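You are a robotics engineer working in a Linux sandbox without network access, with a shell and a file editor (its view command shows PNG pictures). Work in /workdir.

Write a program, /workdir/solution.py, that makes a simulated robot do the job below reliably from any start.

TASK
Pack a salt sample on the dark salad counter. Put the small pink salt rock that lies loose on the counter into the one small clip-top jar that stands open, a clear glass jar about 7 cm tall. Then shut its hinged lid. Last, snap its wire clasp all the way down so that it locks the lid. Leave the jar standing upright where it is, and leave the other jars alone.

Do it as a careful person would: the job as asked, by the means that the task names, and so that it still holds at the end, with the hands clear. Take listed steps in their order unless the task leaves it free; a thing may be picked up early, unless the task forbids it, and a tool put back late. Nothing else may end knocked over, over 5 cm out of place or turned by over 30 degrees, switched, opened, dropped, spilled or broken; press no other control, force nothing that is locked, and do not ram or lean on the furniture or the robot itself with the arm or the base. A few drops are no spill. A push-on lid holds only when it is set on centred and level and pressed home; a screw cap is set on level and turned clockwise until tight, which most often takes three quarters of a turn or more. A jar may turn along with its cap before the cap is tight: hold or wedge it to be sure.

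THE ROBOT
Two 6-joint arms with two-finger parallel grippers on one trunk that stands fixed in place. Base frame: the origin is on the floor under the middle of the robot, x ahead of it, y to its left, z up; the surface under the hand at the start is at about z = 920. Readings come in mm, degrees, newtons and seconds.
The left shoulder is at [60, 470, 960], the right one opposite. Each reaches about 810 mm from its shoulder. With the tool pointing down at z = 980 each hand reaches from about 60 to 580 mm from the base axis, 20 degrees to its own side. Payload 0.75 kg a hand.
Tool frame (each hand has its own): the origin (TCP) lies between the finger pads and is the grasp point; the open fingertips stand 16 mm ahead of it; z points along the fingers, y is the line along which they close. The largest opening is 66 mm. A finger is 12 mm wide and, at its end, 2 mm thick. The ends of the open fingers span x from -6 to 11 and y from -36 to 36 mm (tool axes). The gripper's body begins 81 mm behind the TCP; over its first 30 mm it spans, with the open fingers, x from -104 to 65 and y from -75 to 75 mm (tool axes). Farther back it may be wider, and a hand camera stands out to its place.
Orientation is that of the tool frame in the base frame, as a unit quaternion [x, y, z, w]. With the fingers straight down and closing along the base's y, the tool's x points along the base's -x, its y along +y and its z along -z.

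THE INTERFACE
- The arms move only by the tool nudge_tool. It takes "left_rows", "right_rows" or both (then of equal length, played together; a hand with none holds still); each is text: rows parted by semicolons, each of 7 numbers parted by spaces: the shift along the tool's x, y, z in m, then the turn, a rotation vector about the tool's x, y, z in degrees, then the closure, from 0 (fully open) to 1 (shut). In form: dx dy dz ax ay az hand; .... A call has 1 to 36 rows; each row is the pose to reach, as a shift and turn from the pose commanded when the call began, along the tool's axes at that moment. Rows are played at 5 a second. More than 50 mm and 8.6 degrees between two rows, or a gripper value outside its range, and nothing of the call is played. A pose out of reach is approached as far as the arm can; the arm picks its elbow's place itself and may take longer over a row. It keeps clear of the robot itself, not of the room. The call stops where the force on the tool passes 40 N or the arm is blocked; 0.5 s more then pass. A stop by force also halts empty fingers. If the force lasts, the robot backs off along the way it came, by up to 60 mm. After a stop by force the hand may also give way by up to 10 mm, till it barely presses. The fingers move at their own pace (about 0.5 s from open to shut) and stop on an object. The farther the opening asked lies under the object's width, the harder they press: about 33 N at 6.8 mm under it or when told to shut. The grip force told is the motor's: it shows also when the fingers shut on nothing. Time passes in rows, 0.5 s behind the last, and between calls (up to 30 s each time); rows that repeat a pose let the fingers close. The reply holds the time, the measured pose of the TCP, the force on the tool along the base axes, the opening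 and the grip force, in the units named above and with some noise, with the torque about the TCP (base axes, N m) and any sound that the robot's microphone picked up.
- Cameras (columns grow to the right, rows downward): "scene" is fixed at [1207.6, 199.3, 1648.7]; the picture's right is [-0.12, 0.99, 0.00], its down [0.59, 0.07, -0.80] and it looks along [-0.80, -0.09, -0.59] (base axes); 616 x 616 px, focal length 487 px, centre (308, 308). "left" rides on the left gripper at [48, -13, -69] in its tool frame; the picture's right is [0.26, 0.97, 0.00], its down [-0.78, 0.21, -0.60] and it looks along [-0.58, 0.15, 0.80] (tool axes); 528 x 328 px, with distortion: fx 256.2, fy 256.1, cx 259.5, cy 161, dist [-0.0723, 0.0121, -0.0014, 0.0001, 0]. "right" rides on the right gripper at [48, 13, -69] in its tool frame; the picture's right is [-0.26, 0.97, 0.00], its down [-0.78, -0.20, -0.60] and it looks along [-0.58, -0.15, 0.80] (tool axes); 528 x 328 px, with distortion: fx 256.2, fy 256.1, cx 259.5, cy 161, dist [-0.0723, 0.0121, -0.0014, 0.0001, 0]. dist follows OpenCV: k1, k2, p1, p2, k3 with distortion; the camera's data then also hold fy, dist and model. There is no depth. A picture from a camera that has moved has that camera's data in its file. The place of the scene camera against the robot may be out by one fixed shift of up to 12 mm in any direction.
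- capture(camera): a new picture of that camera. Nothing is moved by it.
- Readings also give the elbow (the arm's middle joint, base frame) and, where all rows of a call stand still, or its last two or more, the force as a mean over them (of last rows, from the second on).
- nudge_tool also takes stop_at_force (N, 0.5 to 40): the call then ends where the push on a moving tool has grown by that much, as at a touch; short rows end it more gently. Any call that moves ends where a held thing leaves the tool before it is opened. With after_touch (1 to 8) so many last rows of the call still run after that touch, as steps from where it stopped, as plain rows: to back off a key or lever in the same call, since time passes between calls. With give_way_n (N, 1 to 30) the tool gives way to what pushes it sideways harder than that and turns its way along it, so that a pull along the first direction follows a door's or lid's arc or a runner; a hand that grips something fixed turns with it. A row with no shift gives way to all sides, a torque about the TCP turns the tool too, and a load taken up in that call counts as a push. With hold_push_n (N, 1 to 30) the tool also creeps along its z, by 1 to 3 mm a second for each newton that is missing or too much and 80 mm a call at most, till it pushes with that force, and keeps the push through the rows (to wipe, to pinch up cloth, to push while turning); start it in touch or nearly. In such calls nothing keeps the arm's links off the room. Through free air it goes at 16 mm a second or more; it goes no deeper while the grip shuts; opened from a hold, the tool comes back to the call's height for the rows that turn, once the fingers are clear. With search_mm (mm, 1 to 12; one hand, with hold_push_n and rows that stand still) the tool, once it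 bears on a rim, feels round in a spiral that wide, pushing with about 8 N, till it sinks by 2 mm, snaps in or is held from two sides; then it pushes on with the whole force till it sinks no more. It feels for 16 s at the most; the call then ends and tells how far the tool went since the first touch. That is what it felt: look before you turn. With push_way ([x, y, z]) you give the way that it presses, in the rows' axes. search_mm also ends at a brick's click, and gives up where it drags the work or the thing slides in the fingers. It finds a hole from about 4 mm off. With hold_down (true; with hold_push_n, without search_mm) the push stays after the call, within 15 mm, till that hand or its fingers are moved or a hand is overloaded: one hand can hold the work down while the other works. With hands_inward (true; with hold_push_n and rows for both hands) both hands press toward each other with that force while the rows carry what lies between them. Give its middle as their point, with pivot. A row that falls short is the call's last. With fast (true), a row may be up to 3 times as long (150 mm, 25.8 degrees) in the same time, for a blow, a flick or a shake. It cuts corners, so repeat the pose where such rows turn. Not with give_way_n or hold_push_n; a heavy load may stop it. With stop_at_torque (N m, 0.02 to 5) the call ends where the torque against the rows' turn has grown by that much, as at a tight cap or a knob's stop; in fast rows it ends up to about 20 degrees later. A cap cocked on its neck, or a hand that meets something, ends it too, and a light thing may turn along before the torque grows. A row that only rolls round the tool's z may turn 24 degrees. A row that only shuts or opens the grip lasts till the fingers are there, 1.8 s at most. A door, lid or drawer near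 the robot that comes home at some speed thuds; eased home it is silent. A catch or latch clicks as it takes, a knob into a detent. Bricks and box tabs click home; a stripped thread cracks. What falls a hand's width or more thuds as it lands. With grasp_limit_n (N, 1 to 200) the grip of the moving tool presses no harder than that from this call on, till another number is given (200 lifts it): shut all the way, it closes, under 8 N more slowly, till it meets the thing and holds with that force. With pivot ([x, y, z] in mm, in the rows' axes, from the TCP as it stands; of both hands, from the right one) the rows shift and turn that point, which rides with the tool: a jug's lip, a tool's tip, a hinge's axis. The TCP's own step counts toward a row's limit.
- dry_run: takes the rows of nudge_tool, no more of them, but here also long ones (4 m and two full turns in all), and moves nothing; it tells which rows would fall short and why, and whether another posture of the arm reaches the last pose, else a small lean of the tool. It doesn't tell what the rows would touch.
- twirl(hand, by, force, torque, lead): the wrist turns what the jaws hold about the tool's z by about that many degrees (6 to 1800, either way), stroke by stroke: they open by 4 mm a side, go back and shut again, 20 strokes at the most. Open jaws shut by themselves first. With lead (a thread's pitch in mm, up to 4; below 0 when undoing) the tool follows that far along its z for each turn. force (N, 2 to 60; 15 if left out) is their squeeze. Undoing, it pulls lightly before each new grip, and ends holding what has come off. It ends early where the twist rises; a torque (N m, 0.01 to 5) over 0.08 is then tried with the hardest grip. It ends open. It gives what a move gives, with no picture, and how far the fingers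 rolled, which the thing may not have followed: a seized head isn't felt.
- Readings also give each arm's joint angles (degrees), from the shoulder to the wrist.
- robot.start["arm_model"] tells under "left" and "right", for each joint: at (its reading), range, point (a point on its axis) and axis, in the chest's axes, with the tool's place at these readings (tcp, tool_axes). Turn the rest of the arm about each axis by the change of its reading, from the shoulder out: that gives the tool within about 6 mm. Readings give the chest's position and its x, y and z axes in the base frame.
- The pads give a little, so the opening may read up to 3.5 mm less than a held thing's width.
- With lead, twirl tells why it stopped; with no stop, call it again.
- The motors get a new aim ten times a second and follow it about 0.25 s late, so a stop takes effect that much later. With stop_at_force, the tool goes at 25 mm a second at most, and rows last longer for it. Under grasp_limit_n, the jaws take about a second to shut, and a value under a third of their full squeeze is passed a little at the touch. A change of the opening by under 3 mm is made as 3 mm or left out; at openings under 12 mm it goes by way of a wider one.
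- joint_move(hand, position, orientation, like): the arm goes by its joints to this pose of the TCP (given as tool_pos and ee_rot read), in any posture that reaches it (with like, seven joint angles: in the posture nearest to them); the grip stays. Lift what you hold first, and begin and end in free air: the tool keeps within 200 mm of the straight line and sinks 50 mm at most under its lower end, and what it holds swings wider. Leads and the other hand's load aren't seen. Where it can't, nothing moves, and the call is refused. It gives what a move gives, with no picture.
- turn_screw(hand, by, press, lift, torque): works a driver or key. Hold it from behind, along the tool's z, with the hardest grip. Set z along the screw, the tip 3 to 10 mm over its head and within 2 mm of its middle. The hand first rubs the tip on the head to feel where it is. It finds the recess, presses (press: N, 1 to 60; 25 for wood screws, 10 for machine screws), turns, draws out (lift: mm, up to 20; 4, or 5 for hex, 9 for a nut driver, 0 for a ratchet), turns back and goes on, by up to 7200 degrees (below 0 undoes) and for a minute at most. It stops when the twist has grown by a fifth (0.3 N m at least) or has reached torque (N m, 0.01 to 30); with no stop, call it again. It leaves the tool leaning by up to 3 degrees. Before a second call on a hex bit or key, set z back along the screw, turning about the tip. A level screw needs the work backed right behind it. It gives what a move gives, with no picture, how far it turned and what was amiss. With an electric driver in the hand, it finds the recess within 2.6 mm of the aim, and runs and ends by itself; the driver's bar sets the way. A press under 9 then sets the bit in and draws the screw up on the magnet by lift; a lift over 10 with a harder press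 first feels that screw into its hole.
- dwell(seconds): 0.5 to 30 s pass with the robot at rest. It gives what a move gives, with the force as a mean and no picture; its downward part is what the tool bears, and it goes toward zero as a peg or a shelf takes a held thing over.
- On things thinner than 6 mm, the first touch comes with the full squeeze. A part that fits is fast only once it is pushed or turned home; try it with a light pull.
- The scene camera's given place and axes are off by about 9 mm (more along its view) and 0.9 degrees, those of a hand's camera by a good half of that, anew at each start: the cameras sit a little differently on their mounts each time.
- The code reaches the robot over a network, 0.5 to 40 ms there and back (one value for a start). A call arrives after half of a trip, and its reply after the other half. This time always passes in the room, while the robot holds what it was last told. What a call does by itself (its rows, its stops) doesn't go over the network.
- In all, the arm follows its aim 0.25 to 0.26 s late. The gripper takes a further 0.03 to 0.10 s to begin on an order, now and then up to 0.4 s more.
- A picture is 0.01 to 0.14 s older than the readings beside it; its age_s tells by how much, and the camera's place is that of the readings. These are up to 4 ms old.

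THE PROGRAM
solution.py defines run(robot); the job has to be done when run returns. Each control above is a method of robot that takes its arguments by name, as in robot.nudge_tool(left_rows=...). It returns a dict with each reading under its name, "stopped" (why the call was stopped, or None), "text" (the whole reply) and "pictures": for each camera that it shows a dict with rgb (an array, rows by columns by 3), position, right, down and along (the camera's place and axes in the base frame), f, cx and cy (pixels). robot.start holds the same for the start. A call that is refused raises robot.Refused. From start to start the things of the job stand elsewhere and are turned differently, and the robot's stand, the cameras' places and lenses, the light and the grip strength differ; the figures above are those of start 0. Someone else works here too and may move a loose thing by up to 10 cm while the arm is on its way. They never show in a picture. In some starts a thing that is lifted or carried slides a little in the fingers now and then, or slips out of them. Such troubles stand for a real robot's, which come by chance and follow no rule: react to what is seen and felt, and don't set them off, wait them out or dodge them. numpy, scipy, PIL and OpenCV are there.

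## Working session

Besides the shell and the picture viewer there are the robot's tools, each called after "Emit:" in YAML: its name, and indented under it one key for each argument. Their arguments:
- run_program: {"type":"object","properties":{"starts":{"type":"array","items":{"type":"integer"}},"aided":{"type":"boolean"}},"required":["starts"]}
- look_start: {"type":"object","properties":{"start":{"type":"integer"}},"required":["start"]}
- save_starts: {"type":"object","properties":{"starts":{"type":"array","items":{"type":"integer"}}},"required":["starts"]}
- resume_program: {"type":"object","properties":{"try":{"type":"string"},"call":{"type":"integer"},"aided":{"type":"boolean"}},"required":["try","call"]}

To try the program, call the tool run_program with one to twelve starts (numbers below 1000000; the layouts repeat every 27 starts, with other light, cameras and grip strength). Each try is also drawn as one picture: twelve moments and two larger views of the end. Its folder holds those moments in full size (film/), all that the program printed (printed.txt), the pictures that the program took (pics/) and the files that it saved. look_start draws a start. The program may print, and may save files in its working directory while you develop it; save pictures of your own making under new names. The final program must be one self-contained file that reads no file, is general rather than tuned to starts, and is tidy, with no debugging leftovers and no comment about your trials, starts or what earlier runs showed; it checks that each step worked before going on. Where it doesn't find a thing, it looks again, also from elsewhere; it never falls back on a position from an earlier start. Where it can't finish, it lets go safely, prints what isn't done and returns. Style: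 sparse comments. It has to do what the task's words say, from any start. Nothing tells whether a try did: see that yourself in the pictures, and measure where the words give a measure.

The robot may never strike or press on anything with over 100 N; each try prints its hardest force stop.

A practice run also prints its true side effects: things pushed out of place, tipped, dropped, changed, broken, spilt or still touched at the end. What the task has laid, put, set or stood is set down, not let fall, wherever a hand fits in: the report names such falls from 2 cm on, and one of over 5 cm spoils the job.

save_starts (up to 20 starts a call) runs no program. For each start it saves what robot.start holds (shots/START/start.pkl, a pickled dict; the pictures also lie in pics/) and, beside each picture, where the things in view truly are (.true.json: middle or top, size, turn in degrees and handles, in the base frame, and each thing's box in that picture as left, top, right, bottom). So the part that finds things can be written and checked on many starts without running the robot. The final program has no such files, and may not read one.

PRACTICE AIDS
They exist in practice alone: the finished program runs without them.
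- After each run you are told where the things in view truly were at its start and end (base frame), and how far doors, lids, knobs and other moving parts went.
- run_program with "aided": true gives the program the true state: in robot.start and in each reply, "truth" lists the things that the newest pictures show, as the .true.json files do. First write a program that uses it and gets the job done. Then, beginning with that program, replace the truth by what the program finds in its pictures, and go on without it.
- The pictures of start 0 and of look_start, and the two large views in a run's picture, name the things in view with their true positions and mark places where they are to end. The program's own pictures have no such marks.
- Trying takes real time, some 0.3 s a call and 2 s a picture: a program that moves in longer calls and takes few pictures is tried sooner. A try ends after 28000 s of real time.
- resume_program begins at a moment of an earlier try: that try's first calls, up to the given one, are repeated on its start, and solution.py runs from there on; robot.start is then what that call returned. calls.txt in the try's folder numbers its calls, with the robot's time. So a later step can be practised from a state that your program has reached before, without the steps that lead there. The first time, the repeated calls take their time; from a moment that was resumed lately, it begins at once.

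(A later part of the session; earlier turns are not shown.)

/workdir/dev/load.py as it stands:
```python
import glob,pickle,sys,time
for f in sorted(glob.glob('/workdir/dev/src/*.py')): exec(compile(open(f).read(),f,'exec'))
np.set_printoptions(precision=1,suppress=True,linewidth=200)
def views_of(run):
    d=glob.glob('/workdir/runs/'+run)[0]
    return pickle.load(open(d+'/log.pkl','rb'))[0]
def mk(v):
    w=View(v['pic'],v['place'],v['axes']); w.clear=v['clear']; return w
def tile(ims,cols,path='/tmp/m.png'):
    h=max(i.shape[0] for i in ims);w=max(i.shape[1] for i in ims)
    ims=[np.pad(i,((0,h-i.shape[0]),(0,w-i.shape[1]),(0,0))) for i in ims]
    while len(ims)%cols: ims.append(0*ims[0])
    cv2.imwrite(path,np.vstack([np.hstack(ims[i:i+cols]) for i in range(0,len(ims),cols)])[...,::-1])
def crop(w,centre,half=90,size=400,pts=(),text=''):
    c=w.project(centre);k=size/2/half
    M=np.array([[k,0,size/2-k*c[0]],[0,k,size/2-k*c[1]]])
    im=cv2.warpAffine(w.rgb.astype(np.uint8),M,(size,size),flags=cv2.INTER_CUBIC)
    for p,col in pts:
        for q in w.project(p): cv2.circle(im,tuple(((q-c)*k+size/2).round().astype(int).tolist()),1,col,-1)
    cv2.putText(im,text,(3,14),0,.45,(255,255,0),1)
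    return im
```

```bash
cd /workdir && cat dev/src/6_job.py
```

```text
GRASP_DEPTH = 3.5
ROCK_PLAIN, ROCK_FAINT = .42, .25
HIGHEST_RELEASE = 66.
CLASP_RAISED, CLASP_SQUEEZABLE, CLASP_CATCHABLE = 15., 34., 58.
SWIVEL = 19.
SQUEEZES = [(11, 70), (16, 72), (20, 68)]


def leanings(arm, place, leans, sides, roll_step=30):
    """Tool axes that lean away from the arm's shoulder or to the side of that, with their leans."""
    outward = heading(place - arm.shoulder)
    for lean, side, roll in product(leans, sides, range(-180, 180, roll_step)):
        if lean or not side:
            yield lean, pointing(outward + side, lean, side + roll)


class Job(Cell):
    """The three steps of the task."""

    def __init__(self, robot):
        super().__init__(robot)
        self.to_do = ['the salt rock is not in the jar', 'the lid is not shut', 'the clasp is not locked',
                      'the hands are not clear']
        self.taken_from = None
        self.first_yaw = None
        self.squeezes = 0
        self.draw_allowance = 0
        self.letdowns = Counter()

    def persist(self, step, tries):
        """Repeat a step until it reports that it is done."""
        for _ in range(tries):
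            try:
                if step():
                    return
            except (Setback, self.robot.Refused) as setback:
                print(f'trying again: {setback}')
                self.back_off()
        raise Failure('it did not work in repeated tries')

    def plan_grasp(self, arm, place):
        def finish(pose):
            fingers = np.vstack([at(backed(pose, back), finger_points(56)) for back in (0, 25, 50)])
            clear = self.room(fingers + 10 * UP)
            if fingers[:, 2].min() - self.belief.foot[2] > 3 and clear > 3:
                return max(10 - clear, 0) / 2, pose

        options = []
        for lean, axes in leanings(arm, place, (0, 8, 16, 24, 30, *range(36, 65, 4)), range(-60, 61, 12), 12):
            if abs(axes[2, 1]) < .15:
                pose = place + axes[:, 2] * GRASP_DEPTH, axes
                options.append((lean / 15 + 8 * abs(axes[2, 1]), arm, [backed(pose, 50), pose], partial(finish, pose)))
        return self.choose(options)

    def plan_release(self, arm, width):
        """The pose at which the fingers hold the rock deepest in the jar's mouth and can still open."""
        fingers = finger_points(width + 5.5)

        def finish(axes):
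            near = np.vstack([fingers[fingers[:, 2] > -40], HELD_ROCK]) @ axes.T
            entries = grid(np.arange(-6, 7, 2), np.arange(-6, 7, 2), [JAR_HEIGHT])
            tips = entries[:, None] + np.arange(-21, 24, 1.5)[:, None] * axes[:, 2]
            free = np.logical_and.accumulate(wall_distance(tips[:, :, None] + near).min(2) > .7, 1).sum(1)
            entry = np.argmax(free - norm(entries[:, :2]) / 20)
            pose = tips[entry, max(free[entry] - 1, 0)], axes
            hand = np.vstack([at(backed(pose, back), fingers) for back in (0, 25, 50)])
            if pose[0][2] < HIGHEST_RELEASE and lid_distance(hand, self.lid).min() > 6:
                return max(pose[0][2] - 59, 0) / 2, pose

        options = []
        for lean, axes in leanings(arm, self.belief.foot, (0, 8, 16, 22, 28, 34, 40, 45), (0, -35, 35)):
            mouth = self.belief.foot + UP * JAR_HEIGHT, axes
            options.append((lean / 10 + 5 * abs(axes[2, 1]), arm, [backed(mouth, 40), backed(mouth, -15)],
                            partial(finish, rz(-self.belief.yaw) @ axes)))
        return self.choose(options)

    def choose_rock_arm(self):
        """The arm to pick the rock with, preferably one that also reaches into the jar."""
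        costs = [self.plan_grasp(arm, self.belief.rock)[0] + min(self.plan_release(arm, 27)[0], 9) for arm in self.arms]
        if min(costs) == np.inf:
            raise Failure('neither hand can take the salt rock where it lies')
        return self.arms[int(np.argmin(costs))]

    def pick(self):
        arm = self.choose_rock_arm()
        if arm is not self.arm or len(arm.sightings) < 3:
            self.look_at_jar(arm)
            if not self.look_at_rock(arm):
                raise Setback('the rock is no longer there')
        axes = None
        for _ in range(4):
            expected = self.belief.rock
            if axes is None:
                plan = self.plan_grasp(arm, expected)[2]
                if plan is None:
                    raise Setback('this hand cannot take the rock there')
                axes = plan[1]
            self.travel(arm, backed((expected, axes), 50 - GRASP_DEPTH))
            if not self.sight_rock(arm, arm.view()):
                raise Setback('the rock is not under the hand')
            moved = norm(self.belief.rock - expected)
            if moved < 8:
                break
            if moved > 15:
                axes = None
        pose = backed((self.belief.rock, axes), -GRASP_DEPTH)
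        arm.grip(56, rest=0)
        arm.settle(pose, 1.5)
        arm.grip(22, rest=1, rows=5)
        if not self.still_holding(arm):
            raise Setback('the fingers missed the rock')
        arm.holding, self.taken_from = True, pose
        arm.glide(backed(pose, 50))

    @staticmethod
    def release(arm, pose):
        """Open in the jar's mouth and close again, a little higher each time that the rock is still there."""
        held = arm.width
        for back in (0, 4, 8, 14):
            if back:
                arm.glide(backed(pose, back), 4.)
            arm.grip(held + 6.5 + back / 2, rest=3)
            arm.grip(held - 8, rest=3)
            if arm.width < held - 6:
                arm.holding = False
                break
        arm.glide(backed(pose, 55))

    def set_down(self, arm, pose):
        self.travel(arm, backed(pose, 50))
        arm.glide(raised(pose, -1), 6.)
        arm.grip(54, rows=4)
        arm.holding, self.taken_from = False, None
        arm.glide(backed(pose, 50))

    def bare_spots(self):
        """Places for the rock, and how far the recent views show bare counter all round each."""
        rock, step = self.belief.rock, 6
        xs, ys = np.arange(-390, 151, step), np.arange(-600, 601, step)
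        shifts = grid(xs, ys, [0]).reshape(len(ys), len(xs), 3)
        shown = norm(shifts) < 2 * ROCK_RADIUS
        for view in self.views:
            for merit, place in find_rocks(view, self.belief.foot[2]):
                if merit > ROCK_MERIT and norm(place - rock) < 60:
                    shown |= view.shares_ground(place, place - ROCK_RADIUS * UP + shifts)
        labels = cv2.connectedComponents(cv2.medianBlur(shown.astype(np.uint8), 5), connectivity=4)[1]
        counter = labels == labels.flat[norm(shifts).argmin()]
        margins = step * cv2.distanceTransform(counter.astype(np.uint8), cv2.DIST_L2, 5)
        return (rock + shifts)[15:-15:5, 15:-15:5].reshape(-1, 3), margins[15:-15:5, 15:-15:5].ravel()

    def hand_on(self, arm):
        """Set the rock down on the bare counter where the other hand can take it."""
        other, rock = self.arms[arm is self.arms[0]], self.belief.rock
        spots, margins = self.bare_spots()
        costs = (np.maximum(norm(spots - arm.shoulder) - 20, norm(spots - other.shoulder))
                 + norm(spots - rock) / 3 + np.maximum(80 - margins, 0))
        found = []
        for index in [index for index in np.argsort(costs) if margins[index] > 35][:100]:
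            spot = spots[index]
            cost = self.plan_grasp(other, spot)[0] if self.room(spot[None] + 60 * UP) > 50 else np.inf
            if cost < np.inf:
                own, _, pose = self.plan_grasp(arm, spot)
                cost += own + norm(spot - rock) / 100 + max(80 - margins[index], 0) / 20
                found += [(cost, spot, pose)] * (pose is not None)
            if len(found) == 16:
                break
        if not found:
            raise Failure('no place on the counter is within the reach of both hands')
        _, self.free_spots['rock'], pose = min(found, key=lambda entry: entry[0])
        self.set_down(arm, pose)

    def put_in(self, arm):
        for _ in range(4):
            plan = self.plan_release(arm, arm.width)[2]
            if plan is None:
                return False
            expected = self.belief.foot
            self.travel(arm, backed(self.from_jar(plan), 55))
            if not self.still_holding(arm):
                raise Setback('the rock slipped from the fingers')
            if not self.confirm_jar(arm):
                self.check_jar(arm)
                self.travel(arm, backed(self.from_jar(plan), 55))
            if norm(self.belief.foot - expected) < 6:
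                pose = self.from_jar(plan)
                arm.settle(pose)
                self.release(arm, pose)
                return True
        raise Setback('the jar keeps turning up elsewhere')

    def rock_in_jar(self, looks):
        """How clearly the rock shows inside the jar, from as steep a view as the arm gets."""
        clearest, earlier = 0, []
        while len(earlier) < looks and clearest < ROCK_PLAIN:
            self.check_jar(self.nearest_arm(self.belief.foot) if earlier else self.arm,
                           lambda sight: 25 * (1 + sight[2]), earlier)
            clearest = max(clearest, self.fit.rock_contrast())
            earlier.append(self.fit.view.axes)
        return clearest

    def pack_rock(self):
        if not any(arm.holding for arm in self.arms):
            if self.taken_from and self.rock_in_jar(1) > ROCK_PLAIN:
                return True
            if not self.find_rock():
                if self.rock_in_jar(3) > ROCK_FAINT:
                    return True
                raise Failure('the salt rock was not found')
            self.pick()
        arm = next(arm for arm in self.arms if arm.holding)
        self.use(arm)
        if not self.put_in(arm):
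            self.hand_on(arm)
            return False
        return not arm.holding and self.rock_in_jar(2) > ROCK_PLAIN

    def plan_lid(self):
        """Shut fingers carry the lid over by its top edge, drawing back across it as it turns."""
        angles = np.r_[np.arange(self.lid, 14, -6), 12]
        fingers = finger_points(0)

        def edge(angle, axes, depth):
            depth = np.interp(angle, [40, 65, 125], [0, min(depth, 9), depth])
            return on_lid(angle, np.interp(angle, [40, 60], [58, 67]), 8) + axes[:, 2] * depth, axes

        def beside(angle, axes, depth, gap=None):
            slope = heading([-axes[0, 2], -axes[2, 2]])
            way = ry(-min(angle, slope))[:, 2]
            tips = edge(angle, axes, depth)[0] + np.arange(36, -10, -.7)[:, None] * way
            free = lid_distance(tips[:, None] + fingers @ axes.T, angle).min(1) > (gap or .7)
            drag = 0 if gap else np.interp(angle - slope, [50, 80], [0, 3])
            return tips[max(np.logical_and.accumulate(free).sum() - 1, 0)] - way * drag, axes

        def finish(arm, axes, depth):
            behind = beside(self.lid, axes, 1.5 * depth, 5.5)
            local = [raised(backed(behind, 20), 20), behind] + [beside(angle, axes, depth) for angle in angles]
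            poses = [self.from_jar(pose) for pose in local]
            if (all(wall_distance(at(pose, fingers)).min() > 4 for pose in local)
                    and all(strain(arm.inverse(*pose)) < np.inf for pose in poses)):
                return 0, poses

        options = []
        leans = 0, 10, 20, *range(28, 57, 7), 62
        for arm, depth in product(self.arms, (18, 9)):
            for lean, axes in leanings(arm, self.belief.foot, leans, range(-150, 181, 30)):
                axes = rz(-self.belief.yaw) @ axes
                flat, outer, along = axes[0]
                overhang = np.degrees(np.arcsin(-along)) + 27 * abs(outer) + 15 * abs(flat) - 4 * flat
                cost = (max(overhang - 10, 0) ** 2 / 300 + (lean / 30) ** 2 + 3 * axes[1, 2] ** 2
                        + 2 * (depth < 18) + self.changeover(arm))
                poses = [edge(self.lid, axes, 1.5 * depth), *[edge(angle, axes, depth) for angle in (80, 45, 12)]]
                poses = [self.from_jar(raised(pose, 8)) for pose in poses]
                options.append((cost, arm, poses, partial(finish, arm, axes, depth)))
        return self.choose(options)

    def changeover(self, arm):
        """The cost of going on with this arm."""
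        return 0 if arm is self.arm else 2

    def from_the_side(self, sight):
        """The cost of a line of sight for judging the clasp's angle."""
        local = sight @ rz(self.belief.yaw)
        return 8 * max(.6 - abs(local[1]), 0) + 8 * max(local[0] + .05, 0)

    def shut_lid(self):
        _, arm, poses = self.plan_lid()
        if arm is None:
            raise Failure('neither hand reaches behind the lid')
        if not self.ready(arm):
            return self.lid == 0
        arm.grip(0, rest=0)
        self.travel(arm, poses[0])
        arm.settle(poses[1], 2.5)
        arm.glide(poses[2], 5.)
        arm.follow(arm.solve(poses[3:]))
        self.lid = 0
        arm.follow([arm.goal + arm.offsets - [0, lift, 0, 0, 0, 0] for lift in (1, 2, 3.5)])
        self.check_jar(arm, self.from_the_side)
        return self.lid == 0

    def plan_stroke(self):
        """Pinch the clasp by its sides and swing it up about its pivot as far as the arm can follow.

        The last resort, where the clasp faces away at the end of the reach, is to swivel the jar a little by it.
        """
        clasp = self.clasp

        def finish(poses, swing, swivel):
            hand = np.vstack([at(pose, finger_points(width)) for pose in poses for width in (CLASP_WIDTH, 44)])
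            gap = min(wall_distance(hand).min(), lid_distance(hand, 0).min())
            if gap > 2:
                return max(5 - gap, 0) / 2, ([self.from_jar(pose) for pose in poses], swing, swivel)

        def option(cost, arm, poses, swing, swivel):
            poses = [backed(poses[0], 16), *poses, backed(poses[-1], 16)]
            checked = [self.from_jar(pose) for pose in poses[:1] + poses[1:-2:3] + poses[-2:]]
            return cost + self.changeover(arm), arm, checked, partial(finish, poses, swing, swivel)

        options = []
        for arm, lean, skew, roll in product(self.arms, range(-35, 66, 5), (0, -8, 8, -15, 15), (0, 180)):
            first = ry(clasp) @ rz(skew) @ ry(-clasp) @ pointing(180, lean, roll)
            along = np.interp(lean, [-10, 10, 40], [26, 24, 20])
            poses = []
            for swing in np.linspace(0, clasp - CLASP_RAISED, int(max(clasp - CLASP_RAISED, 0) / 6) + 2):
                axes = ry(-swing) @ first
                poses.append((on_clasp(clasp - swing, along, 3) + axes[:, 2] * (8 + abs(skew) / 6), axes))
                if lean - swing < -55 or strain(arm.inverse(*self.from_jar(poses[-1]))) == np.inf:
                    break
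                if swing > 11:
                    more = np.ceil(max(clasp - swing - CLASP_SQUEEZABLE + 6, 0) / swing)
                    options.append(option(1.5 * more + (clasp - swing) / 20 + (skew / 7) ** 2, arm, poses, swing, 0))
            way = np.sign(wrap(self.belief.yaw - heading(self.belief.foot - arm.shoulder)))
            swivel = wrap(self.first_yaw + way * SWIVEL - self.belief.yaw)
            if swivel * way > 8:
                end = [rz(swivel) @ part for part in poses[0]]
                options.append(option(16.5 + (skew / 7) ** 2, arm, [poses[0], end], 0, swivel))
        return self.choose(options)

    def stroke(self, arm, plan):
        (entry, pinch, *_, away), swing, swivel = plan
        arm.grip(44, rest=0)
        self.approach(arm, entry)
        arm.settle(pinch)
        arm.grip(CLASP_WIDTH - 5.5, rows=5)
        if abs(arm.width - CLASP_WIDTH + .5) > 3:
            raise Setback('the fingers missed the clasp')
        arm.grip(0, rest=0)
        pivot, rotation = self.from_jar((JAR_MIDDLE if swivel else CLASP_PIVOT, [0, -swing, swivel]))
        turns = [from_rotvec(rotation * share) for share in np.linspace(0, 1, int(norm(rotation) / 6) + 2)[1:]]
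        (tip, axes), sink = arm.pose, 1 if arm.reading[2] > STRETCHED else 2.5
        arm.goal, arm.bias = arm.reading, np.zeros(6)
        arm.follow(arm.solve([(pivot + turn @ (tip - pivot) - sink * UP, turn @ axes) for turn in turns]))
        self.clasp -= swing
        arm.grip(44)
        arm.glide(away)

    def plan_draw(self):
        """One fingertip stands on the lid's front while the other closes from under the clasp and so draws it up."""
        stand = np.array([np.interp(self.clasp, [75, CLASP_OPEN], [17, 24]), 0, LID_TOP])
        angles = np.linspace(self.clasp, CLASP_SQUEEZABLE, 14)
        lines = [on_clasp(angle, CLASP_LENGTH - 5, 4.7) - stand for angle in angles]
        openings = np.linspace(min(norm(lines[0]) + 14, WIDE), norm(lines[-1]) + 1, len(lines))
        high = np.interp(self.clasp, [75, CLASP_OPEN], [8, 5.5]) + self.draw_allowance
        middle = np.array([48., 0, 0])

        def spanning(line, opening, hand, shift=(0, 0, 0)):
            tilt = heading([line[0], -line[2]]) + np.degrees(9 / norm(line))
            axes = pointing(180, tilt) @ hand
            corner = 4.7 * np.sign(axes[2, 0]) * axes[:, 0]
            return stand + corner + ry(tilt)[:, 0] * opening / 2 + shift, axes

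        def finish(point, *poses):
            return 0, (point[0], poses[:4], poses[4:-1], poses[-1], openings)

        options = []
        for side, roll in product(range(-64, 65, 4), (-90, 90)) if self.clasp > 45 else ():
            hand = rx(side) @ rz(roll)
            way_in = (32, 0, high), (16, 0, high), (5.5, 0, high), (0, 0, high - 4)
            local = [(stand, hand), *[spanning(lines[0], openings[0], hand, shift) for shift in way_in],
                     *[spanning(line, opening, hand) for line, opening in zip(lines, openings)],
                     spanning(lines[-1], openings[-1], hand, (16, 0, 14))]
            for arm, askew in product(self.arms, range(-21, 22, 7)):
                poses = [self.from_jar((middle + rz(askew) @ (tip - middle), rz(askew) @ axes)) for tip, axes in local]
                cost = self.clasp / 14 + (side / 40) ** 2 + (askew / 14) ** 2 + self.changeover(arm)
                options.append((cost, arm, [poses[1], *poses[5::3], poses[-1]], partial(finish, *poses)))
        return self.choose(options)

    def draw_up(self, arm, plan):
        point, entry, poses, away, openings = plan
        arm.grip(openings[0], rest=0)
        self.approach(arm, entry[0])
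        arm.settle(entry[1])
        arm.follow(arm.solve(between(*entry[1:3], 4.) + between(*entry[2:], 3.)), rest=0)
        arm.follow([arm.yielding(poses[0], point, -UP * force) for force in (0, 1.5, 3)])
        if arm.pose[0][2] < poses[0][0][2] - 5:
            self.draw_allowance = min(self.draw_allowance + 3, 6)
            arm.glide((arm.pose[0] + entry[0][0] - entry[-1][0], entry[0][1]), 6.)
            self.withdraw(arm)
            raise Setback('the finger came down beside the lid')
        arm.follow([arm.yielding(pose, point, -3 * UP) for pose in poses[1:]], openings[-1])
        self.clasp = CLASP_SQUEEZABLE
        arm.follow([arm.yielding(poses[-1], point, -UP * force) for force in (2, 1, 0)], openings[-1] + 5)
        arm.glide(away, 5.)

    def plan_squeeze(self):
        """One fingertip stands on the lid while the other closes on the raised clasp."""
        contact = SQUEEZES[min(self.squeezes, len(SQUEEZES) - 1)][1]
        fingers = finger_points(WIDE - 2)

        def finish(axes, across, stand):
            for x in np.arange(stand, 20, 1.5):
                point = np.array([x, 0, LID_TOP + 4.7 * abs(axes[2, 0])])
                pose = point + across * (WIDE - 2) / 2, axes
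                hand = np.vstack([at(backed(pose, back), fingers) for back in (0, 6, 12)])
                height = LID_TOP + (44 - x) * across[2] / across[0]
                overlap = (on_clasp(self.clasp, CLASP_LENGTH, 3) - [x, 0, LID_TOP]) @ np.cross(across, [0, 1, 0])
                if clasp_distance(hand, self.clasp).min() > 5 and height < 75 and overlap > 2 + self.clasp / 12:
                    return ((height - contact) / 3) ** 2 + max(x - 4, 0) / 5, (point, across, axes)

        options = []
        tilts = range(10, 37, 3) if self.clasp < CLASP_CATCHABLE else ()
        for arm, tilt, side, roll in product(self.arms, tilts, range(-64, 65, 8), (-90, 90)):
            axes, across = pointing(180, tilt) @ rx(side) @ rz(roll), ry(tilt)[:, 0]
            stand = np.clip(44 - (LID_TOP - contact) / np.tan(np.radians(tilt)), -8, 12)
            poses = [(np.array([stand, 0, LID_TOP]) + across * half, axes) for half in (34, 14)]
            poses = [self.from_jar(pose) for pose in [backed(poses[0], 16), *poses]]
            cost = .4 * (self.clasp - CLASP_SQUEEZABLE) - 3 + (side / 30) ** 2 + self.changeover(arm)
            options.append((cost, arm, poses, partial(finish, axes, across, stand)))
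        return self.choose(options)

    def approach(self, arm, pose):
        """Come down on a pose close to the jar from a little above it."""
        q = arm.solve([pose])[0]
        self.travel(arm, arm.forward(q - [0, 4, 0, 0, 0, 0]))
        arm.follow([q - [0, lift, 0, 0, 0, 0] for lift in (3, 2, 1, .3, 0)])

    @staticmethod
    def withdraw(arm):
        arm.follow([arm.goal + arm.offsets - [0, lift, 0, 0, 0, 0] for lift in (1, 2.5, 4)])

    def squeeze(self, arm, plan):
        """Snap the raised clasp home while one finger holds the lid down."""
        press = SQUEEZES[min(self.squeezes, len(SQUEEZES) - 1)][0]
        point, axes = self.from_jar((plan[0], plan[2]))
        across = rz(self.belief.yaw) @ plan[1]
        home = (44 - plan[0][0]) / plan[1][0]

        def pose(opening):
            return point + across * max(opening / 2, home - 2 - opening / 2), axes

        def pressing(openings, forces):
            return [arm.yielding(pose(w), point, -UP * f) for w, f in np.broadcast(openings, forces)]

        wide, borne = WIDE - 2, 5
        arm.clicked = False
        arm.grip(wide, rest=0)
        self.approach(arm, backed(pose(wide), 16))
        arm.settle(backed(pose(wide), 4))
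        arm.follow(arm.solve([backed(pose(wide), 2)]) + pressing(wide, [0, 2, borne]), rest=0)
        self.squeezes += 1
        arm.play(pressing(np.linspace(wide, home + 4, 9)[1:], borne), opening=home + 4, rest=0)
        self.clasp = 3
        for _ in range(6):
            if arm.clicked or arm.width < max(home - 16, 22):
                break
            try:
                arm.play(pressing(arm.width, np.linspace(borne, press, 4)[1:]), rest=0)
                arm.play(pressing(arm.width - np.array([2, 4]), press), opening=arm.width - 8, rest=2)
                borne, press = press, min(press + 3, 22)
            except ForceStop:
                borne, press = 0, press - 2
        arm.opening, free = arm.width, min(max(arm.width, home) + 12, WIDE)
        arm.play(pressing(np.linspace(arm.width, free, 4), borne * np.array([1, .8, .5, .2])), opening=free)
        arm.glide(backed(pose(free), 16), 5.)

    def choose_clasp_move(self):
        """The most promising way to bring the clasp on from where it is, as (move, arm, plan)."""
        choices = {self.squeeze: self.plan_squeeze()}
        if self.clasp > CLASP_SQUEEZABLE or choices[self.squeeze][1] is None:
            choices.update({self.stroke: self.plan_stroke(), self.draw_up: self.plan_draw()})
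        move = min(choices, key=lambda move: choices[move][0] + 2.5 * self.letdowns[move])
        return move, *choices[move][1:]

    def lock_clasp(self):
        """Done once the clasp is seen home after a click, or after every squeeze has left it there."""
        if self.lid:
            self.shut_lid()
            return False
        move, arm, plan = self.choose_clasp_move()
        if arm is None:
            self.check_jar(self.arm, self.from_the_side, [self.fit.view.axes])
            if self.choose_clasp_move()[1] is None:
                raise Failure('neither hand can work the clasp where the jar stands')
            return False
        if not self.ready(arm, self.from_the_side):
            return False
        before = self.clasp
        try:
            move(arm, plan)
            self.withdraw(arm)
        except Setback as setback:
            print(f'trying again: {setback}')
            self.back_off()
        hoped = self.clasp
        self.check_jar(arm, self.from_the_side)
        self.letdowns[move] += self.clasp > (before + hoped) / 2 - 2
        home = self.clasp < 4 if arm.clicked else self.clasp < 1.5 and self.squeezes >= len(SQUEEZES)
        return home and self.lid == 0

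    def work(self):
        for arm in self.arms:
            arm.take_over()
        self.persist(lambda: self.find_jar() or True, 3)
        self.first_yaw = self.belief.yaw
        self.persist(self.pack_rock, 10)
        self.to_do.pop(0)
        self.free_spots.pop('rock', None)
        self.persist(self.shut_lid, 6)
        self.to_do.pop(0)
        self.persist(self.lock_clasp, 16)
        self.to_do.pop(0)
        self.persist(lambda: self.park(self.arm) or True, 3)

    def give_up(self):
        """Put a held rock back where it lay and get the hand clear."""
        arm = self.arm
        self.back_off()
        try:
            if arm and arm.holding:
                self.set_down(arm, self.taken_from)
            if arm:
                self.park(arm)
            self.to_do.pop()
        except (Setback, self.robot.Refused) as setback:
            print(f'while letting go: {setback}')


def run(robot):
    job = Job(robot)
    try:
        job.work()
    except Failure as failure:
        job.give_up()
        if job.to_do:
            print(f'Not finished, {failure}: ' + ', '.join(job.to_do) + '.')
```

```bash
cd /workdir && cat dev/src/5_cell.py
```

```text
class Cell:
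    """Both arms and what is known of the counter: moving about safely and looking."""

    def __init__(self, robot):
        self.robot = robot
        self.arms = [Arm(robot, 'left'), Arm(robot, 'right')]
        self.belief = Belief(self.arms)
        for arm in self.arms:
            arm.belief = self.belief
        self.arm = None
        self.lid, self.clasp = LID_OPEN, CLASP_OPEN
        self.fit = None
        self.free_spots = {}
        self.views = deque(maxlen=10)

    def from_jar(self, pose):
        axes = rz(self.belief.yaw)
        return self.belief.foot + axes @ pose[0], axes @ pose[1]

    def room(self, points):
        """The least distance of these points from the counter and the jar."""
        local = (points - self.belief.foot) @ rz(self.belief.yaw)
        return min(local[:, 2].min(), wall_distance(local).min(), lid_distance(local, self.lid).min(),
                   clasp_distance(local, self.clasp).min())

    def exposure(self, pose):
        """How far the hand reaches, low down, beyond the free counter around the jar and the rock."""
        points = at(pose, np.vstack([HAND_BODY[::5], np.zeros(3)])) - self.belief.foot * UP
        spots = [spot[:2] for spot in self.free_spots.values()]
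        away = norm(points[:, None, :2] - np.linspace(spots[0], spots[-1], 6)).min(1) if spots else np.inf
        return max(np.minimum(away - 200, 250 - points[:, 2]).max(), 0)

    def body_fits(self, arm, q, margin=6.):
        pose = arm.forward(q)
        elbow, wrist, _ = arm.chain(q)
        links = np.vstack([np.linspace(elbow, wrist, 16)[:-2], np.linspace(arm.shoulder, elbow, 12)])
        body = at(pose, HAND_BODY)
        return (self.room(body) > margin and norm(body[:len(CAMERA_BRACKET), None] - links).min() > 36
                and norm(body - arm.shoulder).min() > 120)

    def hand_room(self, arm, pose):
        return self.room(at(pose, np.vstack([finger_points(arm.width), finger_points(arm.opening), HELD_ROCK])))

    def effort(self, arm, poses):
        """The cost of going through these poses with this arm; infinite where it cannot."""
        path = []
        for pose in poses:
            path.append(arm.inverse(*pose))
            if strain(path[-1]) == np.inf:
                return np.inf
        if len(path) > 1 and abs(np.diff(path, axis=0)).max() > 70:
            return np.inf
        return max(map(strain, path)) + abs(path[0] - arm.joints).max() / 150

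    def choose(self, options):
        """The cheapest of the options (cost, arm, poses, finish) that fits, as (cost, arm, plan).

        finish() does the slow part of planning; it gives a further cost and the plan, or None.
        """
        ranked = [(cost + self.effort(arm, poses), arm, poses, finish) for cost, arm, poses, finish in options]
        best = np.inf, None, None
        for cost, arm, poses, finish in sorted(ranked, key=lambda option: option[0]):
            if cost >= best[0]:
                break
            cost += max(map(self.exposure, poses)) / 25
            if cost < best[0] and all(self.body_fits(arm, q) for q in arm.solve(poses)):
                extra, plan = finish() or (np.inf, None)
                if cost + extra < best[0]:
                    best = cost + extra, arm, plan
        return best

    def travel(self, arm, pose):
        """Go to a pose through free air, over the top where the direct way is too tight."""
        start, goal = arm.goal + arm.offsets, arm.solve([pose])[0]
        ends = [arm.forward(start), pose]
        margin = min(20, *[self.hand_room(arm, end) - 2 for end in ends])
        allowed = max(map(self.exposure, ends)) + 10
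        best = np.inf, None
        for first, second in sorted(product((0, 6, 13, 22, 35), repeat=2), key=sum):
            corners = [start, start - [0, first, 0, 0, 0, 0], goal - [0, second, 0, 0, 0, 0], goal]
            path = np.vstack([np.linspace(a, b, int((abs(b - a) * [2, 2, 2, 1, 1, 1]).max() / 3) + 2)
                              for a, b in zip(corners, corners[1:])])
            poses = [arm.forward(q) for q in path]
            risk = (max(margin - min(self.hand_room(arm, p) for p in poses), 0) * 10
                    + max(max(map(self.exposure, poses)) - allowed, 0))
            if risk < best[0]:
                risk += 20 * sum(not self.body_fits(arm, q, 4.) for q in path)
            if risk < best[0]:
                best = risk, path
            if risk == 0:
                break
        arm.bias = np.zeros(6)
        arm.follow(self.paced(arm, best[1]), rest=2)

    @staticmethod
    def paced(arm, path):
        """A path resampled into rows, with a gentle start and stop."""
        poses = [arm.forward(q) for q in path]
        steps = [max(norm(b[0] - a[0]) / (25 if arm.holding else 36), norm(to_rotvec(a[1].T @ b[1])) / 7.5)
                 for a, b in zip(poses, poses[1:])]
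        along = np.r_[0, np.cumsum(np.maximum(steps, abs(np.diff(path, axis=0)).max(1) / 10) + 1e-6)]
        speeds = np.convolve(np.ones(int(along[-1]) + 1), np.ones(3))
        times = np.cumsum(speeds) / speeds.sum() * along[-1]
        return np.stack([np.interp(times, along, joint) for joint in path.T], 1)

    def park(self, arm):
        if not arm.parked:
            self.travel(arm, (arm.shoulder + [215, -40 * arm.hand, 250], pointing(-10 * arm.hand, 12)))
            arm.parked = True

    def use(self, arm):
        for other in self.arms:
            if other is not arm:
                self.park(other)
        if arm.parked:
            arm.take_over()
        self.arm, arm.parked = arm, False

    def back_off(self):
        """Get the working hand out into free air after a setback."""
        arm = self.arm
        if arm is None or arm.parked:
            return
        try:
            if arm.holding and not self.still_holding(arm):
                arm.holding = False
            if not arm.holding:
                arm.grip(arm.width + 10)
            if self.hand_room(arm, arm.pose) < 15:
                out = [arm.inverse(*pose) for pose in between(arm.pose, raised(backed(arm.pose, 35), 15), 10)]
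                arm.follow([q for q in out if q is not None] or [arm.joints - [0, 5, 0, 0, 0, 0]])
            if not arm.holding:
                arm.grip(WIDE)
        except Setback as setback:
            print(f'while backing off: {setback}')
        arm.take_over()

    @staticmethod
    def still_holding(arm):
        arm.grip(0, rest=1)
        return 17 < arm.width < 38

    def look(self, arm, points, earlier=(), wish=lambda sight: 0):
        """Take a view of the points, from elsewhere than the earlier camera poses."""
        self.use(arm)
        if not arm.holding and arm.opening < WIDE:
            arm.grip(WIDE, rest=1)
        target = (points.min(0) + points.max(0)) / 2
        outward = heading(target - arm.shoulder)
        probe = View(arm.pictures[0])
        probe.clear = arm.unhidden()
        spots = [(0, -.38), (.45, -.35), (-.45, -.35)] if arm.holding else [(0, -.2)]
        turns = [pointing(outward + side, lean, side + roll) for roll in range(-180, 180, 30)
                 for lean, side in [(0, 0), *product((15, 30, 45, 58), (-90, -45, 0, 45, 90))]]

        def finish(pose):
            if self.hand_room(arm, pose) > 25:
                probe.place, probe.axes = at(pose, arm.mount[0] - TIP), pose[1] @ arm.mount[1]
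                return 6 * (1 - probe.sees(points).mean()), pose

        options = []
        for axes, spot in product(turns, spots):
            sight = axes @ arm.mount[1] @ [*spot, 1] / norm([*spot, 1])
            slope = np.degrees(np.arcsin(-sight[2]))
            likeness = sum(max(1 - norm(to_rotvec(old.T @ axes @ arm.mount[1])) / 70, 0)
                           + .5 * max(1 - norm(old[:, 2] - axes @ arm.mount[1][:, 2]) / .6, 0) for old in earlier)
            for distance in (190, 230, 280, 350, 440) if slope > 25 else ():
                pose = target - sight * distance - axes @ (arm.mount[0] - TIP), axes
                cost = (distance - 190) / 60 + ((slope - 58) / 20) ** 2 + 4 * likeness + wish(sight)
                options.append((cost, arm, [pose], partial(finish, pose)))
        _, _, pose = self.choose(options)
        if pose is None:
            return None
        self.travel(arm, pose)
        return self.remember(arm.view())

    def scene_view(self):
        return self.remember(View(self.robot.capture(camera='scene')['pictures']['scene']))

    def remember(self, view):
        self.views.append(copy(view))
        return view

    def survey(self):
        """Views of the whole counter: from the scene camera, then from both hands held high."""
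        yield self.scene_view()
        for arm in self.arms:
            self.park(arm)
        yield self.scene_view()
        for arm, inward in product(self.arms, (-20, 20, 55)):
            self.use(arm)
            azimuth = -inward * arm.hand
            self.travel(arm, (arm.shoulder + rz(azimuth) @ [330, 0, 255], pointing(azimuth, 5)))
            yield arm.view()

    def sight_jar(self, arm, view):
        """Update the jar's place, lid and clasp from a hand's view; False where it does not show there."""
        belief = self.belief
        doubt = belief.spread_of(belief.JAR[:2]).max() if len(arm.sightings) < 2 else 0
        ray = belief.foot + JAR_MIDDLE - view.place
        heights = [0] if arm.sightings else [-16, -8, 0, 8, 16]
        for reach, swing in ((min(30 + 2 * doubt, 80), 32), (135, 180)):
            span, yaws = np.arange(-reach, reach + 1, 3), belief.yaw + np.arange(-swing, swing, 4)
            feet = belief.foot + grid(span, span, heights) @ [[1, 0, 0], [0, 1, 0], ray / ray[2]]
            fit = fit_jar(view, feet, yaws, self.lid, self.clasp, len(arm.sightings) > 1)
            if not (fit and fit.is_sure()):
                continue
            if not belief.see_jar(arm, fit, 5):
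                before = belief.mean.copy(), belief.cov.copy()
                belief.expect_jar(fit.pose, fit.pose[5], 30)
                if not belief.see_jar(arm, fit, 5):
                    belief.mean, belief.cov = before
                    continue
            self.fit, self.lid, self.clasp = fit, fit.lid, fit.clasp
            self.free_spots['jar'] = belief.foot
            arm.sightings.append(view.axes)
            return True
        return False

    def confirm_jar(self, arm):
        """Whether the part of the jar that shows from here is where it is believed to be."""
        belief = self.belief
        fit = JarFit(arm.view(), belief.mean[belief.JAR], self.lid, self.clasp, [10, 10, 4, 1, 1, 10, 2], (6, 3, 2))
        belief.loosen_jar(1.5)
        self.probe = fit  #DBG
        return fit.score > .42 and fit.share > .25 and belief.see_jar(arm, fit, 4)

    def look_at_jar(self, arm, wish=lambda sight: 0, earlier=()):
        """Look until this arm has seen the jar from enough sides to work on it precisely."""
        failed = []
        while len(failed) < 3:
            points = at(self.from_jar((np.zeros(3), np.eye(3))), jar_outline(self.lid, self.clasp)[0][::3, 0])
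            view = self.look(arm, points, [*earlier, *failed] + arm.sightings * (len(arm.sightings) < 3), wish)
            if view is None:
                return False
            if not self.sight_jar(arm, view):
                failed.append(view.axes)
            elif len(arm.sightings) >= 3:
                return True
        return False

    def nearest_arm(self, place):
        return min(self.arms, key=lambda arm: norm(place[:2] - arm.shoulder[:2]))

    def find_jar(self):
        feet = grid(np.arange(200, 850, 3), np.arange(-800, 800, 3), [self.belief.foot[2]])
        if self.fit:
            feet = feet[norm(feet - self.fit.guess[:3]) < 180]
        for view in self.survey():
            guesses = jar_candidates(view, feet, np.arange(0, 360, 8), self.lid, self.clasp, 8)
            fits = [JarFit(view, guess, self.lid, self.clasp, [20, 20, 5, 1, 1, 20, 1], (3, 2)) for guess in guesses]
            best = max(filter(JarFit.is_sure, fits), key=lambda fit: fit.merit, default=None)
            if best:
                self.belief.expect_jar(best.pose, best.pose[5], 25)
                self.free_spots['jar'] = self.belief.foot
                if self.look_at_jar(self.nearest_arm(best.pose)):
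                    return
        raise Failure('the jar was not found')

    def check_jar(self, arm, wish=lambda sight: 0, earlier=()):
        self.belief.loosen_jar(6)
        if not self.look_at_jar(arm, wish, earlier):
            self.find_jar()
            raise Setback('the jar was not where it had stood')

    def ready(self, arm, wish=lambda sight: 0):
        """Whether this arm can go to work at once; if not, it looks at the jar first."""
        if arm is self.arm and len(arm.sightings) >= 3:
            return True
        self.check_jar(arm, wish)
        return False

    def sight_rock(self, arm, view):
        belief = self.belief
        for merit, place in find_rocks(view, belief.foot[2]):
            if merit > ROCK_MERIT and norm(place - belief.rock) < 170:
                if not belief.see_rock(arm, view, place, 3.5):
                    belief.expect_rock(place, 30)
                    belief.see_rock(arm, view, place, np.inf)
                self.free_spots['rock'] = belief.rock
                return True
        return False

    def look_at_rock(self, arm):
        failed = []
        while len(failed) < 2:
            view = self.look(arm, self.belief.rock + 2 * HELD_ROCK, failed)
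            if view is None:
                return False
            if self.sight_rock(arm, view):
                return True
            failed.append(view.axes)
        return False

    def find_rock(self):
        tried = []
        for view in self.survey():
            rocks = [(merit - max(norm(place - self.belief.foot) - 350, 0) / 500, place)
                     for merit, place in find_rocks(view, self.belief.foot[2])]
            for merit, place in sorted(rocks, key=lambda rock: -rock[0])[:2]:
                if merit > ROCK_MERIT and sum(norm(place - old) < 40 for old in tried) < 2:
                    tried.append(place)
                    self.belief.expect_rock(place, 30)
                    self.free_spots['rock'] = place
                    if self.look_at_rock(self.nearest_arm(place)):
                        return True
                    del self.free_spots['rock']
        return False
```

```bash
cd /workdir && cat dev/tr.sh; sh dev/tr.sh 055_start300021 0 110 | cut -c1-220 | head -90; cat dev/show.py
```

```text
# compact trace: tr.sh RUN [from_time] [to_time]
awk -v a=${2:-0} -v b=${3:-9999} '$1+0>=a && $1+0<=b' /workdir/runs/$1/trace.txt | sed -E 's/\. / /g; s/\.\]/]/g; s/ +/ /g; s/\[ /[/g; s/ rock\?? [-0-9]+ [-0-9]+ [0-9]+//; s/ lean / l/; s/ err / e/; s/ tip / /; s/ jar / /; s/-0([] ])/0\1/g' | cut -c1-170
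 4.6 r park/travel 7 e[1 0 1] [469 453 291] l12 F [2 -1 -10] w 66.1 g 0.0 
 7.2 l look/travel 10 e[0 -2 1] [13 -50 145] l15 F [1 -2 6] w 66.1 g 0.0 
 7.2 SEE True 0.59 [2.6 -1.1 -4.6 3.7 -1.2 -3.3] 1.7 [498.6 178 920.4] yaw -155.4 lid 125 cl 98.9 
 14.6 l look/travel 17 e[1 0 3] [-20 -52 144] l15 F [-6 4 -2] w 66.1 g 0.0 
 14.6 SEE True 0.63 [-1.9 0.9 0.9 1.5 -0.2 0.9] 1.7 [498.4 177.7 922.6] yaw -153.2 lid 125 cl 100.0 
 22.9 l look/travel 28 e[0 0 1] [40 17 141] l15 F [-11 13 -8] w 66.1 g 0.0 
 22.9 SEE True 0.68 [1.6 -1.2 -0.3 0.5 -0.2 0.3] 1.5 [498.9 176.9 923 ] yaw -152.6 lid 125 cl 98.7 
 27.9 l park/travel 16 e[1 -2 0] [83 -326 287] l12 F [9 -4 10] w 66.1 g 0.1 
 33.6 r look/travel 21 e[1 2 3] [125 204 85] l30 F [-10 -14 -3] w 66.1 g 0.0 
 33.6 SEE rock True ['1.24', '0.44'] [-1.2 -4 ] [522.4 -25.3 937 ] h 14.0 
 39.4 r park/travel 21 e[3 -1 1] [476 438 288] l12 F [9 2 11] w 66.1 g 0.1 
 43.5 l look/travel 14 e[-2 1 1] [17 -54 141] l15 F [-15 8 -6] w 66.1 g 0.1 
 43.5 SEE True 0.58 [0.4 0.7 -0.5 -0.3 0.6 -0.5] 1.1 [499.1 176.9 923.1] yaw -152.9 lid 125 cl 98.9 
 48.5 l look/travel 16 e[1 0 0] [69 152 90] l45 F [-21 16 -6] w 66.1 g 0.1 
 48.5 SEE rock True ['1.45'] [8.4 6.9] [526.2 -35.1 938.1] h 14.7 
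 48.5 PLAN pick/plan_grasp 3.0 left 0.0s
 52.8 l pick/travel 18 e[0 1 -2] [86 175 49] l40 F [17 -23 3] w 66.1 g 0.1 
 52.8 SEE rock False [] [8.4 6.9] [526.2 -35.1 938.1] h 14.7 
 54.0 l back_off/grip 3 e[0 0 -2] [87 175 49] l40 F [-2 3 -6] w 66.1 g 0.0 
 55.1 l back_off/grip 3 e[0 0 -2] [87 175 49] l40 F [-1 3 -6] w 66.1 g 0.1 
 60.8 l park/travel 21 e[1 -2 1] [84 -325 288] l12 F [8 -3 8] w 66.1 g 0.1 
 66.2 r look/travel 20 e[1 2 5] [114 207 93] l31 F [-7 -6 2] w 66.1 g 0.0 
 66.2 SEE rock True ['1.44'] [7.7 -7.8] [524.7 -40.1 937.4] h 14.0 
 71.8 r park/travel 21 e[-1 -2 0] [478 439 287] l12 F [-2 0 -1] w 66.1 g 0.1 
 76.0 l look/travel 14 e[-2 -2 1] [18 -51 140] l15 F [-14 10 -6] w 66.1 g 0.1 
 76.0 SEE True 0.57 [0.2 0.2 -0.5 -0.1 0.5 -0.3] 0.7 [498.7 177.3 923.4] yaw -153.0 lid 125 cl 98.9 
 80.0 l look/travel 12 e[0 1 2] [81 151 82] l45 F [-19 15 -4] w 66.1 g 0.1 
 80.0 SEE rock True ['1.25'] [-1.1 -4.7] [526.3 -38.6 937 ] h 13.5 
 80.0 PLAN pick/plan_grasp 2.9 left 0.0s
 83.8 l pick/travel 15 e[0 1 -3] [79 175 46] l40 F [19 -21 1] w 66.1 g 0.0 
 83.8 SEE rock False [] [-1.1 -4.7] [526.3 -38.6 937 ] h 13.5 
 85.0 l back_off/grip 3 e[0 1 -4] [79 175 45] l40 F [-2 2 -5] w 66.1 g 0.0 
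 86.1 l back_off/grip 3 e[0 1 -4] [79 175 45] l40 F [-1 3 -6] w 66.1 g 0.1 
 91.7 l park/travel 21 e[1 0 3] [83 -327 289] l12 F [7 -4 9] w 66.1 g 0.0 
 97.2 r look/travel 20 e[1 0 6] [112 208 94] l30 F [-19 -14 -8] w 66.1 g 0.2 
 97.2 SEE rock True ['1.41'] [6 -8.2] [526.2 -39 937.5] h 14.0 
102.5 r park/travel 21 e[2 -2 0] [472 443 287] l12 F [-1 -2 -2] w 66.1 g 0.0 
106.6 l look/travel 14 e[2 1 2] [14 -52 141] l15 F [-15 8 -8] w 66.1 g 0.0 
106.6 SEE True 0.59 [0.1 -0.4 0.8 0.3 0.3 0.4] 1.0 [497.8 175.9 923.9] yaw -153.0 lid 125 cl 100.0 
exec(open('/workdir/dev/load.py').read())
V=views_of(sys.argv[1]);ims=[]
if len(sys.argv)==2:
    for i,v in enumerate(V): print(i,v['kind'],v['t'],v['side'],v['holding'],v.get('ok'),v['lid'],'%.0f'%v['clasp'])
    sys.exit()
for i in map(int,sys.argv[2:]):
    v=V[i];w=mk(v);im=v['pic']['rgb'].copy()
    p=jar_outline(v['lid'],v['clasp'])[0][::2,0]@rz(v['yaw']).T+v['foot']
    for q in w.project(p): cv2.circle(im,tuple(q.round().astype(int).tolist()),0,(0,255,0),-1)
    cv2.putText(im,'%d t%.0f'%(i,v['t']),(3,14),0,.45,(255,255,0),1);ims.append(im)
tile(ims,2)
```

```bash
cd /workdir && python dev/show.py 055_start300021 | head -30; sed -n '/^def find_rocks/,$p' dev/src/2_vision.py; sed -n '/^class View/,/^def /p' dev/src/2_vision.py
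```

```text
0 jar 7.2 left False True 125.0 100
1 jar 14.6 left False True 125.0 99
2 jar 22.9 left False True 125.0 100
3 rock 33.6 right False None 125.0 99
4 jar 43.5 left False True 125.0 99
5 rock 48.5 left False None 125.0 99
6 rock 52.8 left False None 125.0 99
7 rock 66.2 right False None 125.0 99
8 jar 76.0 left False True 125.0 99
9 rock 80.0 left False None 125.0 99
10 rock 83.8 left False None 125.0 99
11 rock 97.2 right False None 125.0 99
12 jar 106.6 left False True 125.0 99
13 rock 110.7 left False None 125.0 100
14 rock 114.4 left False None 125.0 100
15 confirm 128.8 left True None 125.0 100
16 jar 142.6 left False True 125.0 100
17 jar 161.3 left False True 0 99
18 jar 186.0 left False True 0 60
19 jar 210.9 left False True 0 27
20 jar 233.7 left False True 0 3
def find_rocks(view, counter):
    """Pale, compact blobs of the rock's size on a darker ground, as (merit, place), best first."""
    height = counter + ROCK_RADIUS
    green = cv2.GaussianBlur(np.log(view.rgb[..., 1] + 25), (0, 0), .8)
    found = []
    for level in np.arange(4., 5.55, .08):
        count, labels, boxes, centres = cv2.connectedComponentsWithStats((green > level).astype(np.uint8))
        for label in np.flatnonzero((boxes[:, 4] > 40) & (boxes[:, 4] < 8000)):
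            place = view.on_plane(centres[label], height)
            local = (place - view.place) @ view.axes
            radius = ROCK_RADIUS * view.focal[0] / local[2] * np.sqrt(norm(local) / local[2])
            left, top, width, tall, area = boxes[label]
            size = np.sqrt(area / np.pi) / radius
            if not .65 < size < 1.25 or not (150 < place[0] < 950 and abs(place[1]) < 950):
                continue
            pad = int(radius * .7) + 4
            window = np.s_[max(top - pad, 0):top + tall + pad, max(left - pad, 0):left + width + pad]
            blob = (labels[window] == label).astype(np.uint8)
            outside = cv2.distanceTransform(1 - blob, cv2.DIST_L2, 5)
            if not view.clear[window][outside < 2].all():
                continue
            roundness = cv2.distanceTransform(blob, cv2.DIST_L2, 5).max() / np.sqrt(area / np.pi)
            ground = green[window][(outside > 2.5) & (outside < pad)]
            contrast = np.median(green[window][blob > 0]) - np.percentile(ground, 90)
            if roundness > .7 and contrast > .2 and level > np.percentile(ground, 90) + .25 * contrast:
                merit = min(contrast, .8) + min(roundness, .85) - 2 * abs(size - .95) - ground.std()
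                found.append((merit - 2 * max(.65 - view.bare_share(place, 30), 0), place))
    rocks = []
    for rock in found:
        if all(norm(rock[1] - other[1]) > 20 for other in rocks):
            rocks.append(rock)
    return sorted(rocks, key=lambda rock: -rock[0])


class View:
    """A picture with the place and axes of its camera."""

    def __init__(self, picture, place=None, axes=None):
        self.rgb = np.asarray(picture['rgb'], np.float32)
        self.focal = np.array([picture['f'], picture.get('fy', picture['f'])])
        self.centre = np.array([picture['cx'], picture['cy']])
        self.dist = np.array(picture.get('dist', np.zeros(5)), float)
        self.place = np.array(picture['position'], float) if place is None else place
        self.axes = np.c_[picture['right'], picture['down'], picture['along']] if axes is None else axes
        self.clear = np.pad(np.ones(np.subtract(self.rgb.shape[:2], 6), np.uint8), 3)

    def project(self, points):
        local = (points - self.place) @ self.axes
        flat = np.clip(local[..., :2] / np.maximum(local[..., 2:], 1), -1.6, 1.6)
        if self.dist.any():
            k1, k2, p1, p2, k3 = self.dist
            x, y = flat[..., 0], flat[..., 1]
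            r = x * x + y * y
            gain = 1 + r * (k1 + r * (k2 + r * k3)) + 2 * p1 * y + 2 * p2 * x
            flat = np.stack([x * gain + p2 * r, y * gain + p1 * r], -1)
        return flat * self.focal + self.centre

    def on_plane(self, pixel, height):
        flat = ((pixel - self.centre) / self.focal).reshape(1, 1, 2)
        ray = self.axes @ np.r_[cv2.undistortPoints(flat, np.eye(3), self.dist).ravel(), 1]
        return self.place + ray * (height - self.place[2]) / min(ray[2], -1e-3)

    def index(self, pixels):
        rows, columns = self.clear.shape
        whole = np.rint(pixels).astype(int)
        return np.clip(whole[..., 1], 0, rows - 1), np.clip(whole[..., 0], 0, columns - 1)

    def sees(self, points):
        return self.clear[self.index(self.project(points))] > 0

    def trace(self, points, tangents):
        """Pixels of a curve and the direction in which it runs there, in bins."""
        pixels = self.project(points)
        step = self.project(points + tangents) - pixels
        return pixels, np.arctan2(step[..., 1], step[..., 0]) * (BINS / np.pi)

    def sample(self, maps, layer, points, tangents):
        pixels, way = self.trace(points, tangents)
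        return maps[(layer, np.rint(way).astype(int) % BINS, *self.index(pixels))]

    def scan(self, maps, layer, curve, shifts):
        """The mean response along a curve for each shift of it."""
        return np.concatenate([self.sample(maps, layer, some[:, None] + curve[:, 0], curve[:, 1]).mean(1)
                               for some in np.array_split(shifts, len(shifts) * len(curve) // 30000 + 1)])

    def snap(self, maps, layer, curve, window):
        """The strongest response across a curve: its pixels, the normals, and its strength."""
        pixels, way = self.trace(curve[:, 0], curve[:, 1])
        normal = np.c_[-np.sin(way * np.pi / BINS), np.cos(way * np.pi / BINS)]
        offsets = np.arange(-window, window + .01, .25)
        tried = pixels + offsets[:, None, None] * normal
        where = np.broadcast_arrays(layer, np.rint(way) % BINS, tried[..., 1], tried[..., 0])
        profile = cv2.GaussianBlur(map_coordinates(maps, where, order=1), (1, 9), 0)
        best = profile.argmax(0)
        inside = (best > 0) & (best < len(offsets) - 1)
        return pixels + offsets[best, None] * normal, normal, profile.max(0) * inside

    def align(self, maps, layer, curve_at, x, prior, slack, windows):
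        """Fit the parameters of a curve to the picture; returns them and their covariance."""
        for window in windows:
            found, normal, strength = self.snap(maps, layer, curve_at(x), window)
            for _ in range(3):
                miss, slope = jacobian(lambda v: ((self.project(curve_at(v)[:, 0]) - found) * normal).sum(1), x)
                scale = max(.6, window / 4)
                weight = strength ** 2 / (scale ** 2 + miss ** 2) / 4
                information = slope.T * weight @ slope + np.diag(slack ** -2.)
                x = x - np.linalg.solve(information, slope.T @ (weight * miss) + (x - prior) / slack ** 2)
        return x, np.linalg.inv(information)

    @cached_property
    def lines(self):
        """Layer 0 answers to the pale rims of glass and gasket, layer 1 to bright or dark wire."""
        green = np.log(self.rgb[..., 1] + 40)
        purple = np.log(self.rgb[..., ::2].mean(2) + 60)
        maps = np.empty((2, BINS, *green.shape), np.float32)
        kinds = zip(ridges(green, 2. if self.dist.any() else 1.4), ridges(green, 1.2), ridges(-purple, 1.2))
        for index, (rim, bright, dark) in enumerate(kinds):
            both = np.stack([rim, spread(np.maximum(bright, dark), .7)])
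            maps[:, index] = both / (both + .05) * self.clear
        return maps

    @cached_property
    def broad_lines(self):
        return spread(self.lines, 1.5 if self.dist.any() else .8, 3)

    @cached_property
    def bare(self):
        """The pixels that show the plain violet of the empty counter."""
        colour = cv2.GaussianBlur(np.log(self.rgb + 40), (0, 0), 1.3)
        contrast = cv2.morphologyEx(colour, cv2.MORPH_GRADIENT, np.ones((5, 5), np.uint8)).max(2)
        return (contrast < .22) & (colour[..., 1] < colour[..., 2] - .15) & (self.clear > 0)

    def is_bare(self, points):
        return self.bare[self.index(self.project(points))]

    def halo(self, centre):
        """A unit circle that faces the camera from this point."""
        sight = (centre - self.place) / norm(centre - self.place)
        return ring(0, 1, 36)[:, 0] @ pointing(heading(sight), np.degrees(np.arccos(-sight[2]))).T

    def bare_share(self, centre, radius):
        circle = centre + radius * self.halo(centre)
        return self.is_bare(circle).sum() / max(self.sees(circle).sum(), 24)

    def shares_ground(self, place, points):
        """Which points lie on the same lit, unbroken stretch of counter as the rock at this place."""
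        around, blue = self.index(self.project(place + 30 * self.halo(place))), self.rgb[..., 2] + 40
        lit = self.bare & (blue > .45 * np.median(blue[around]))
        labels = cv2.connectedComponents(lit.astype(np.uint8), connectivity=4)[1]
        return labels[self.index(self.project(points))] == np.bincount(labels[around], minlength=2)[1:].argmax() + 1


def finger_outline(opening):
```

```bash
cd /workdir && python dev/show.py 055_start300021 6 10 14 13
```

```text
(no output)
```

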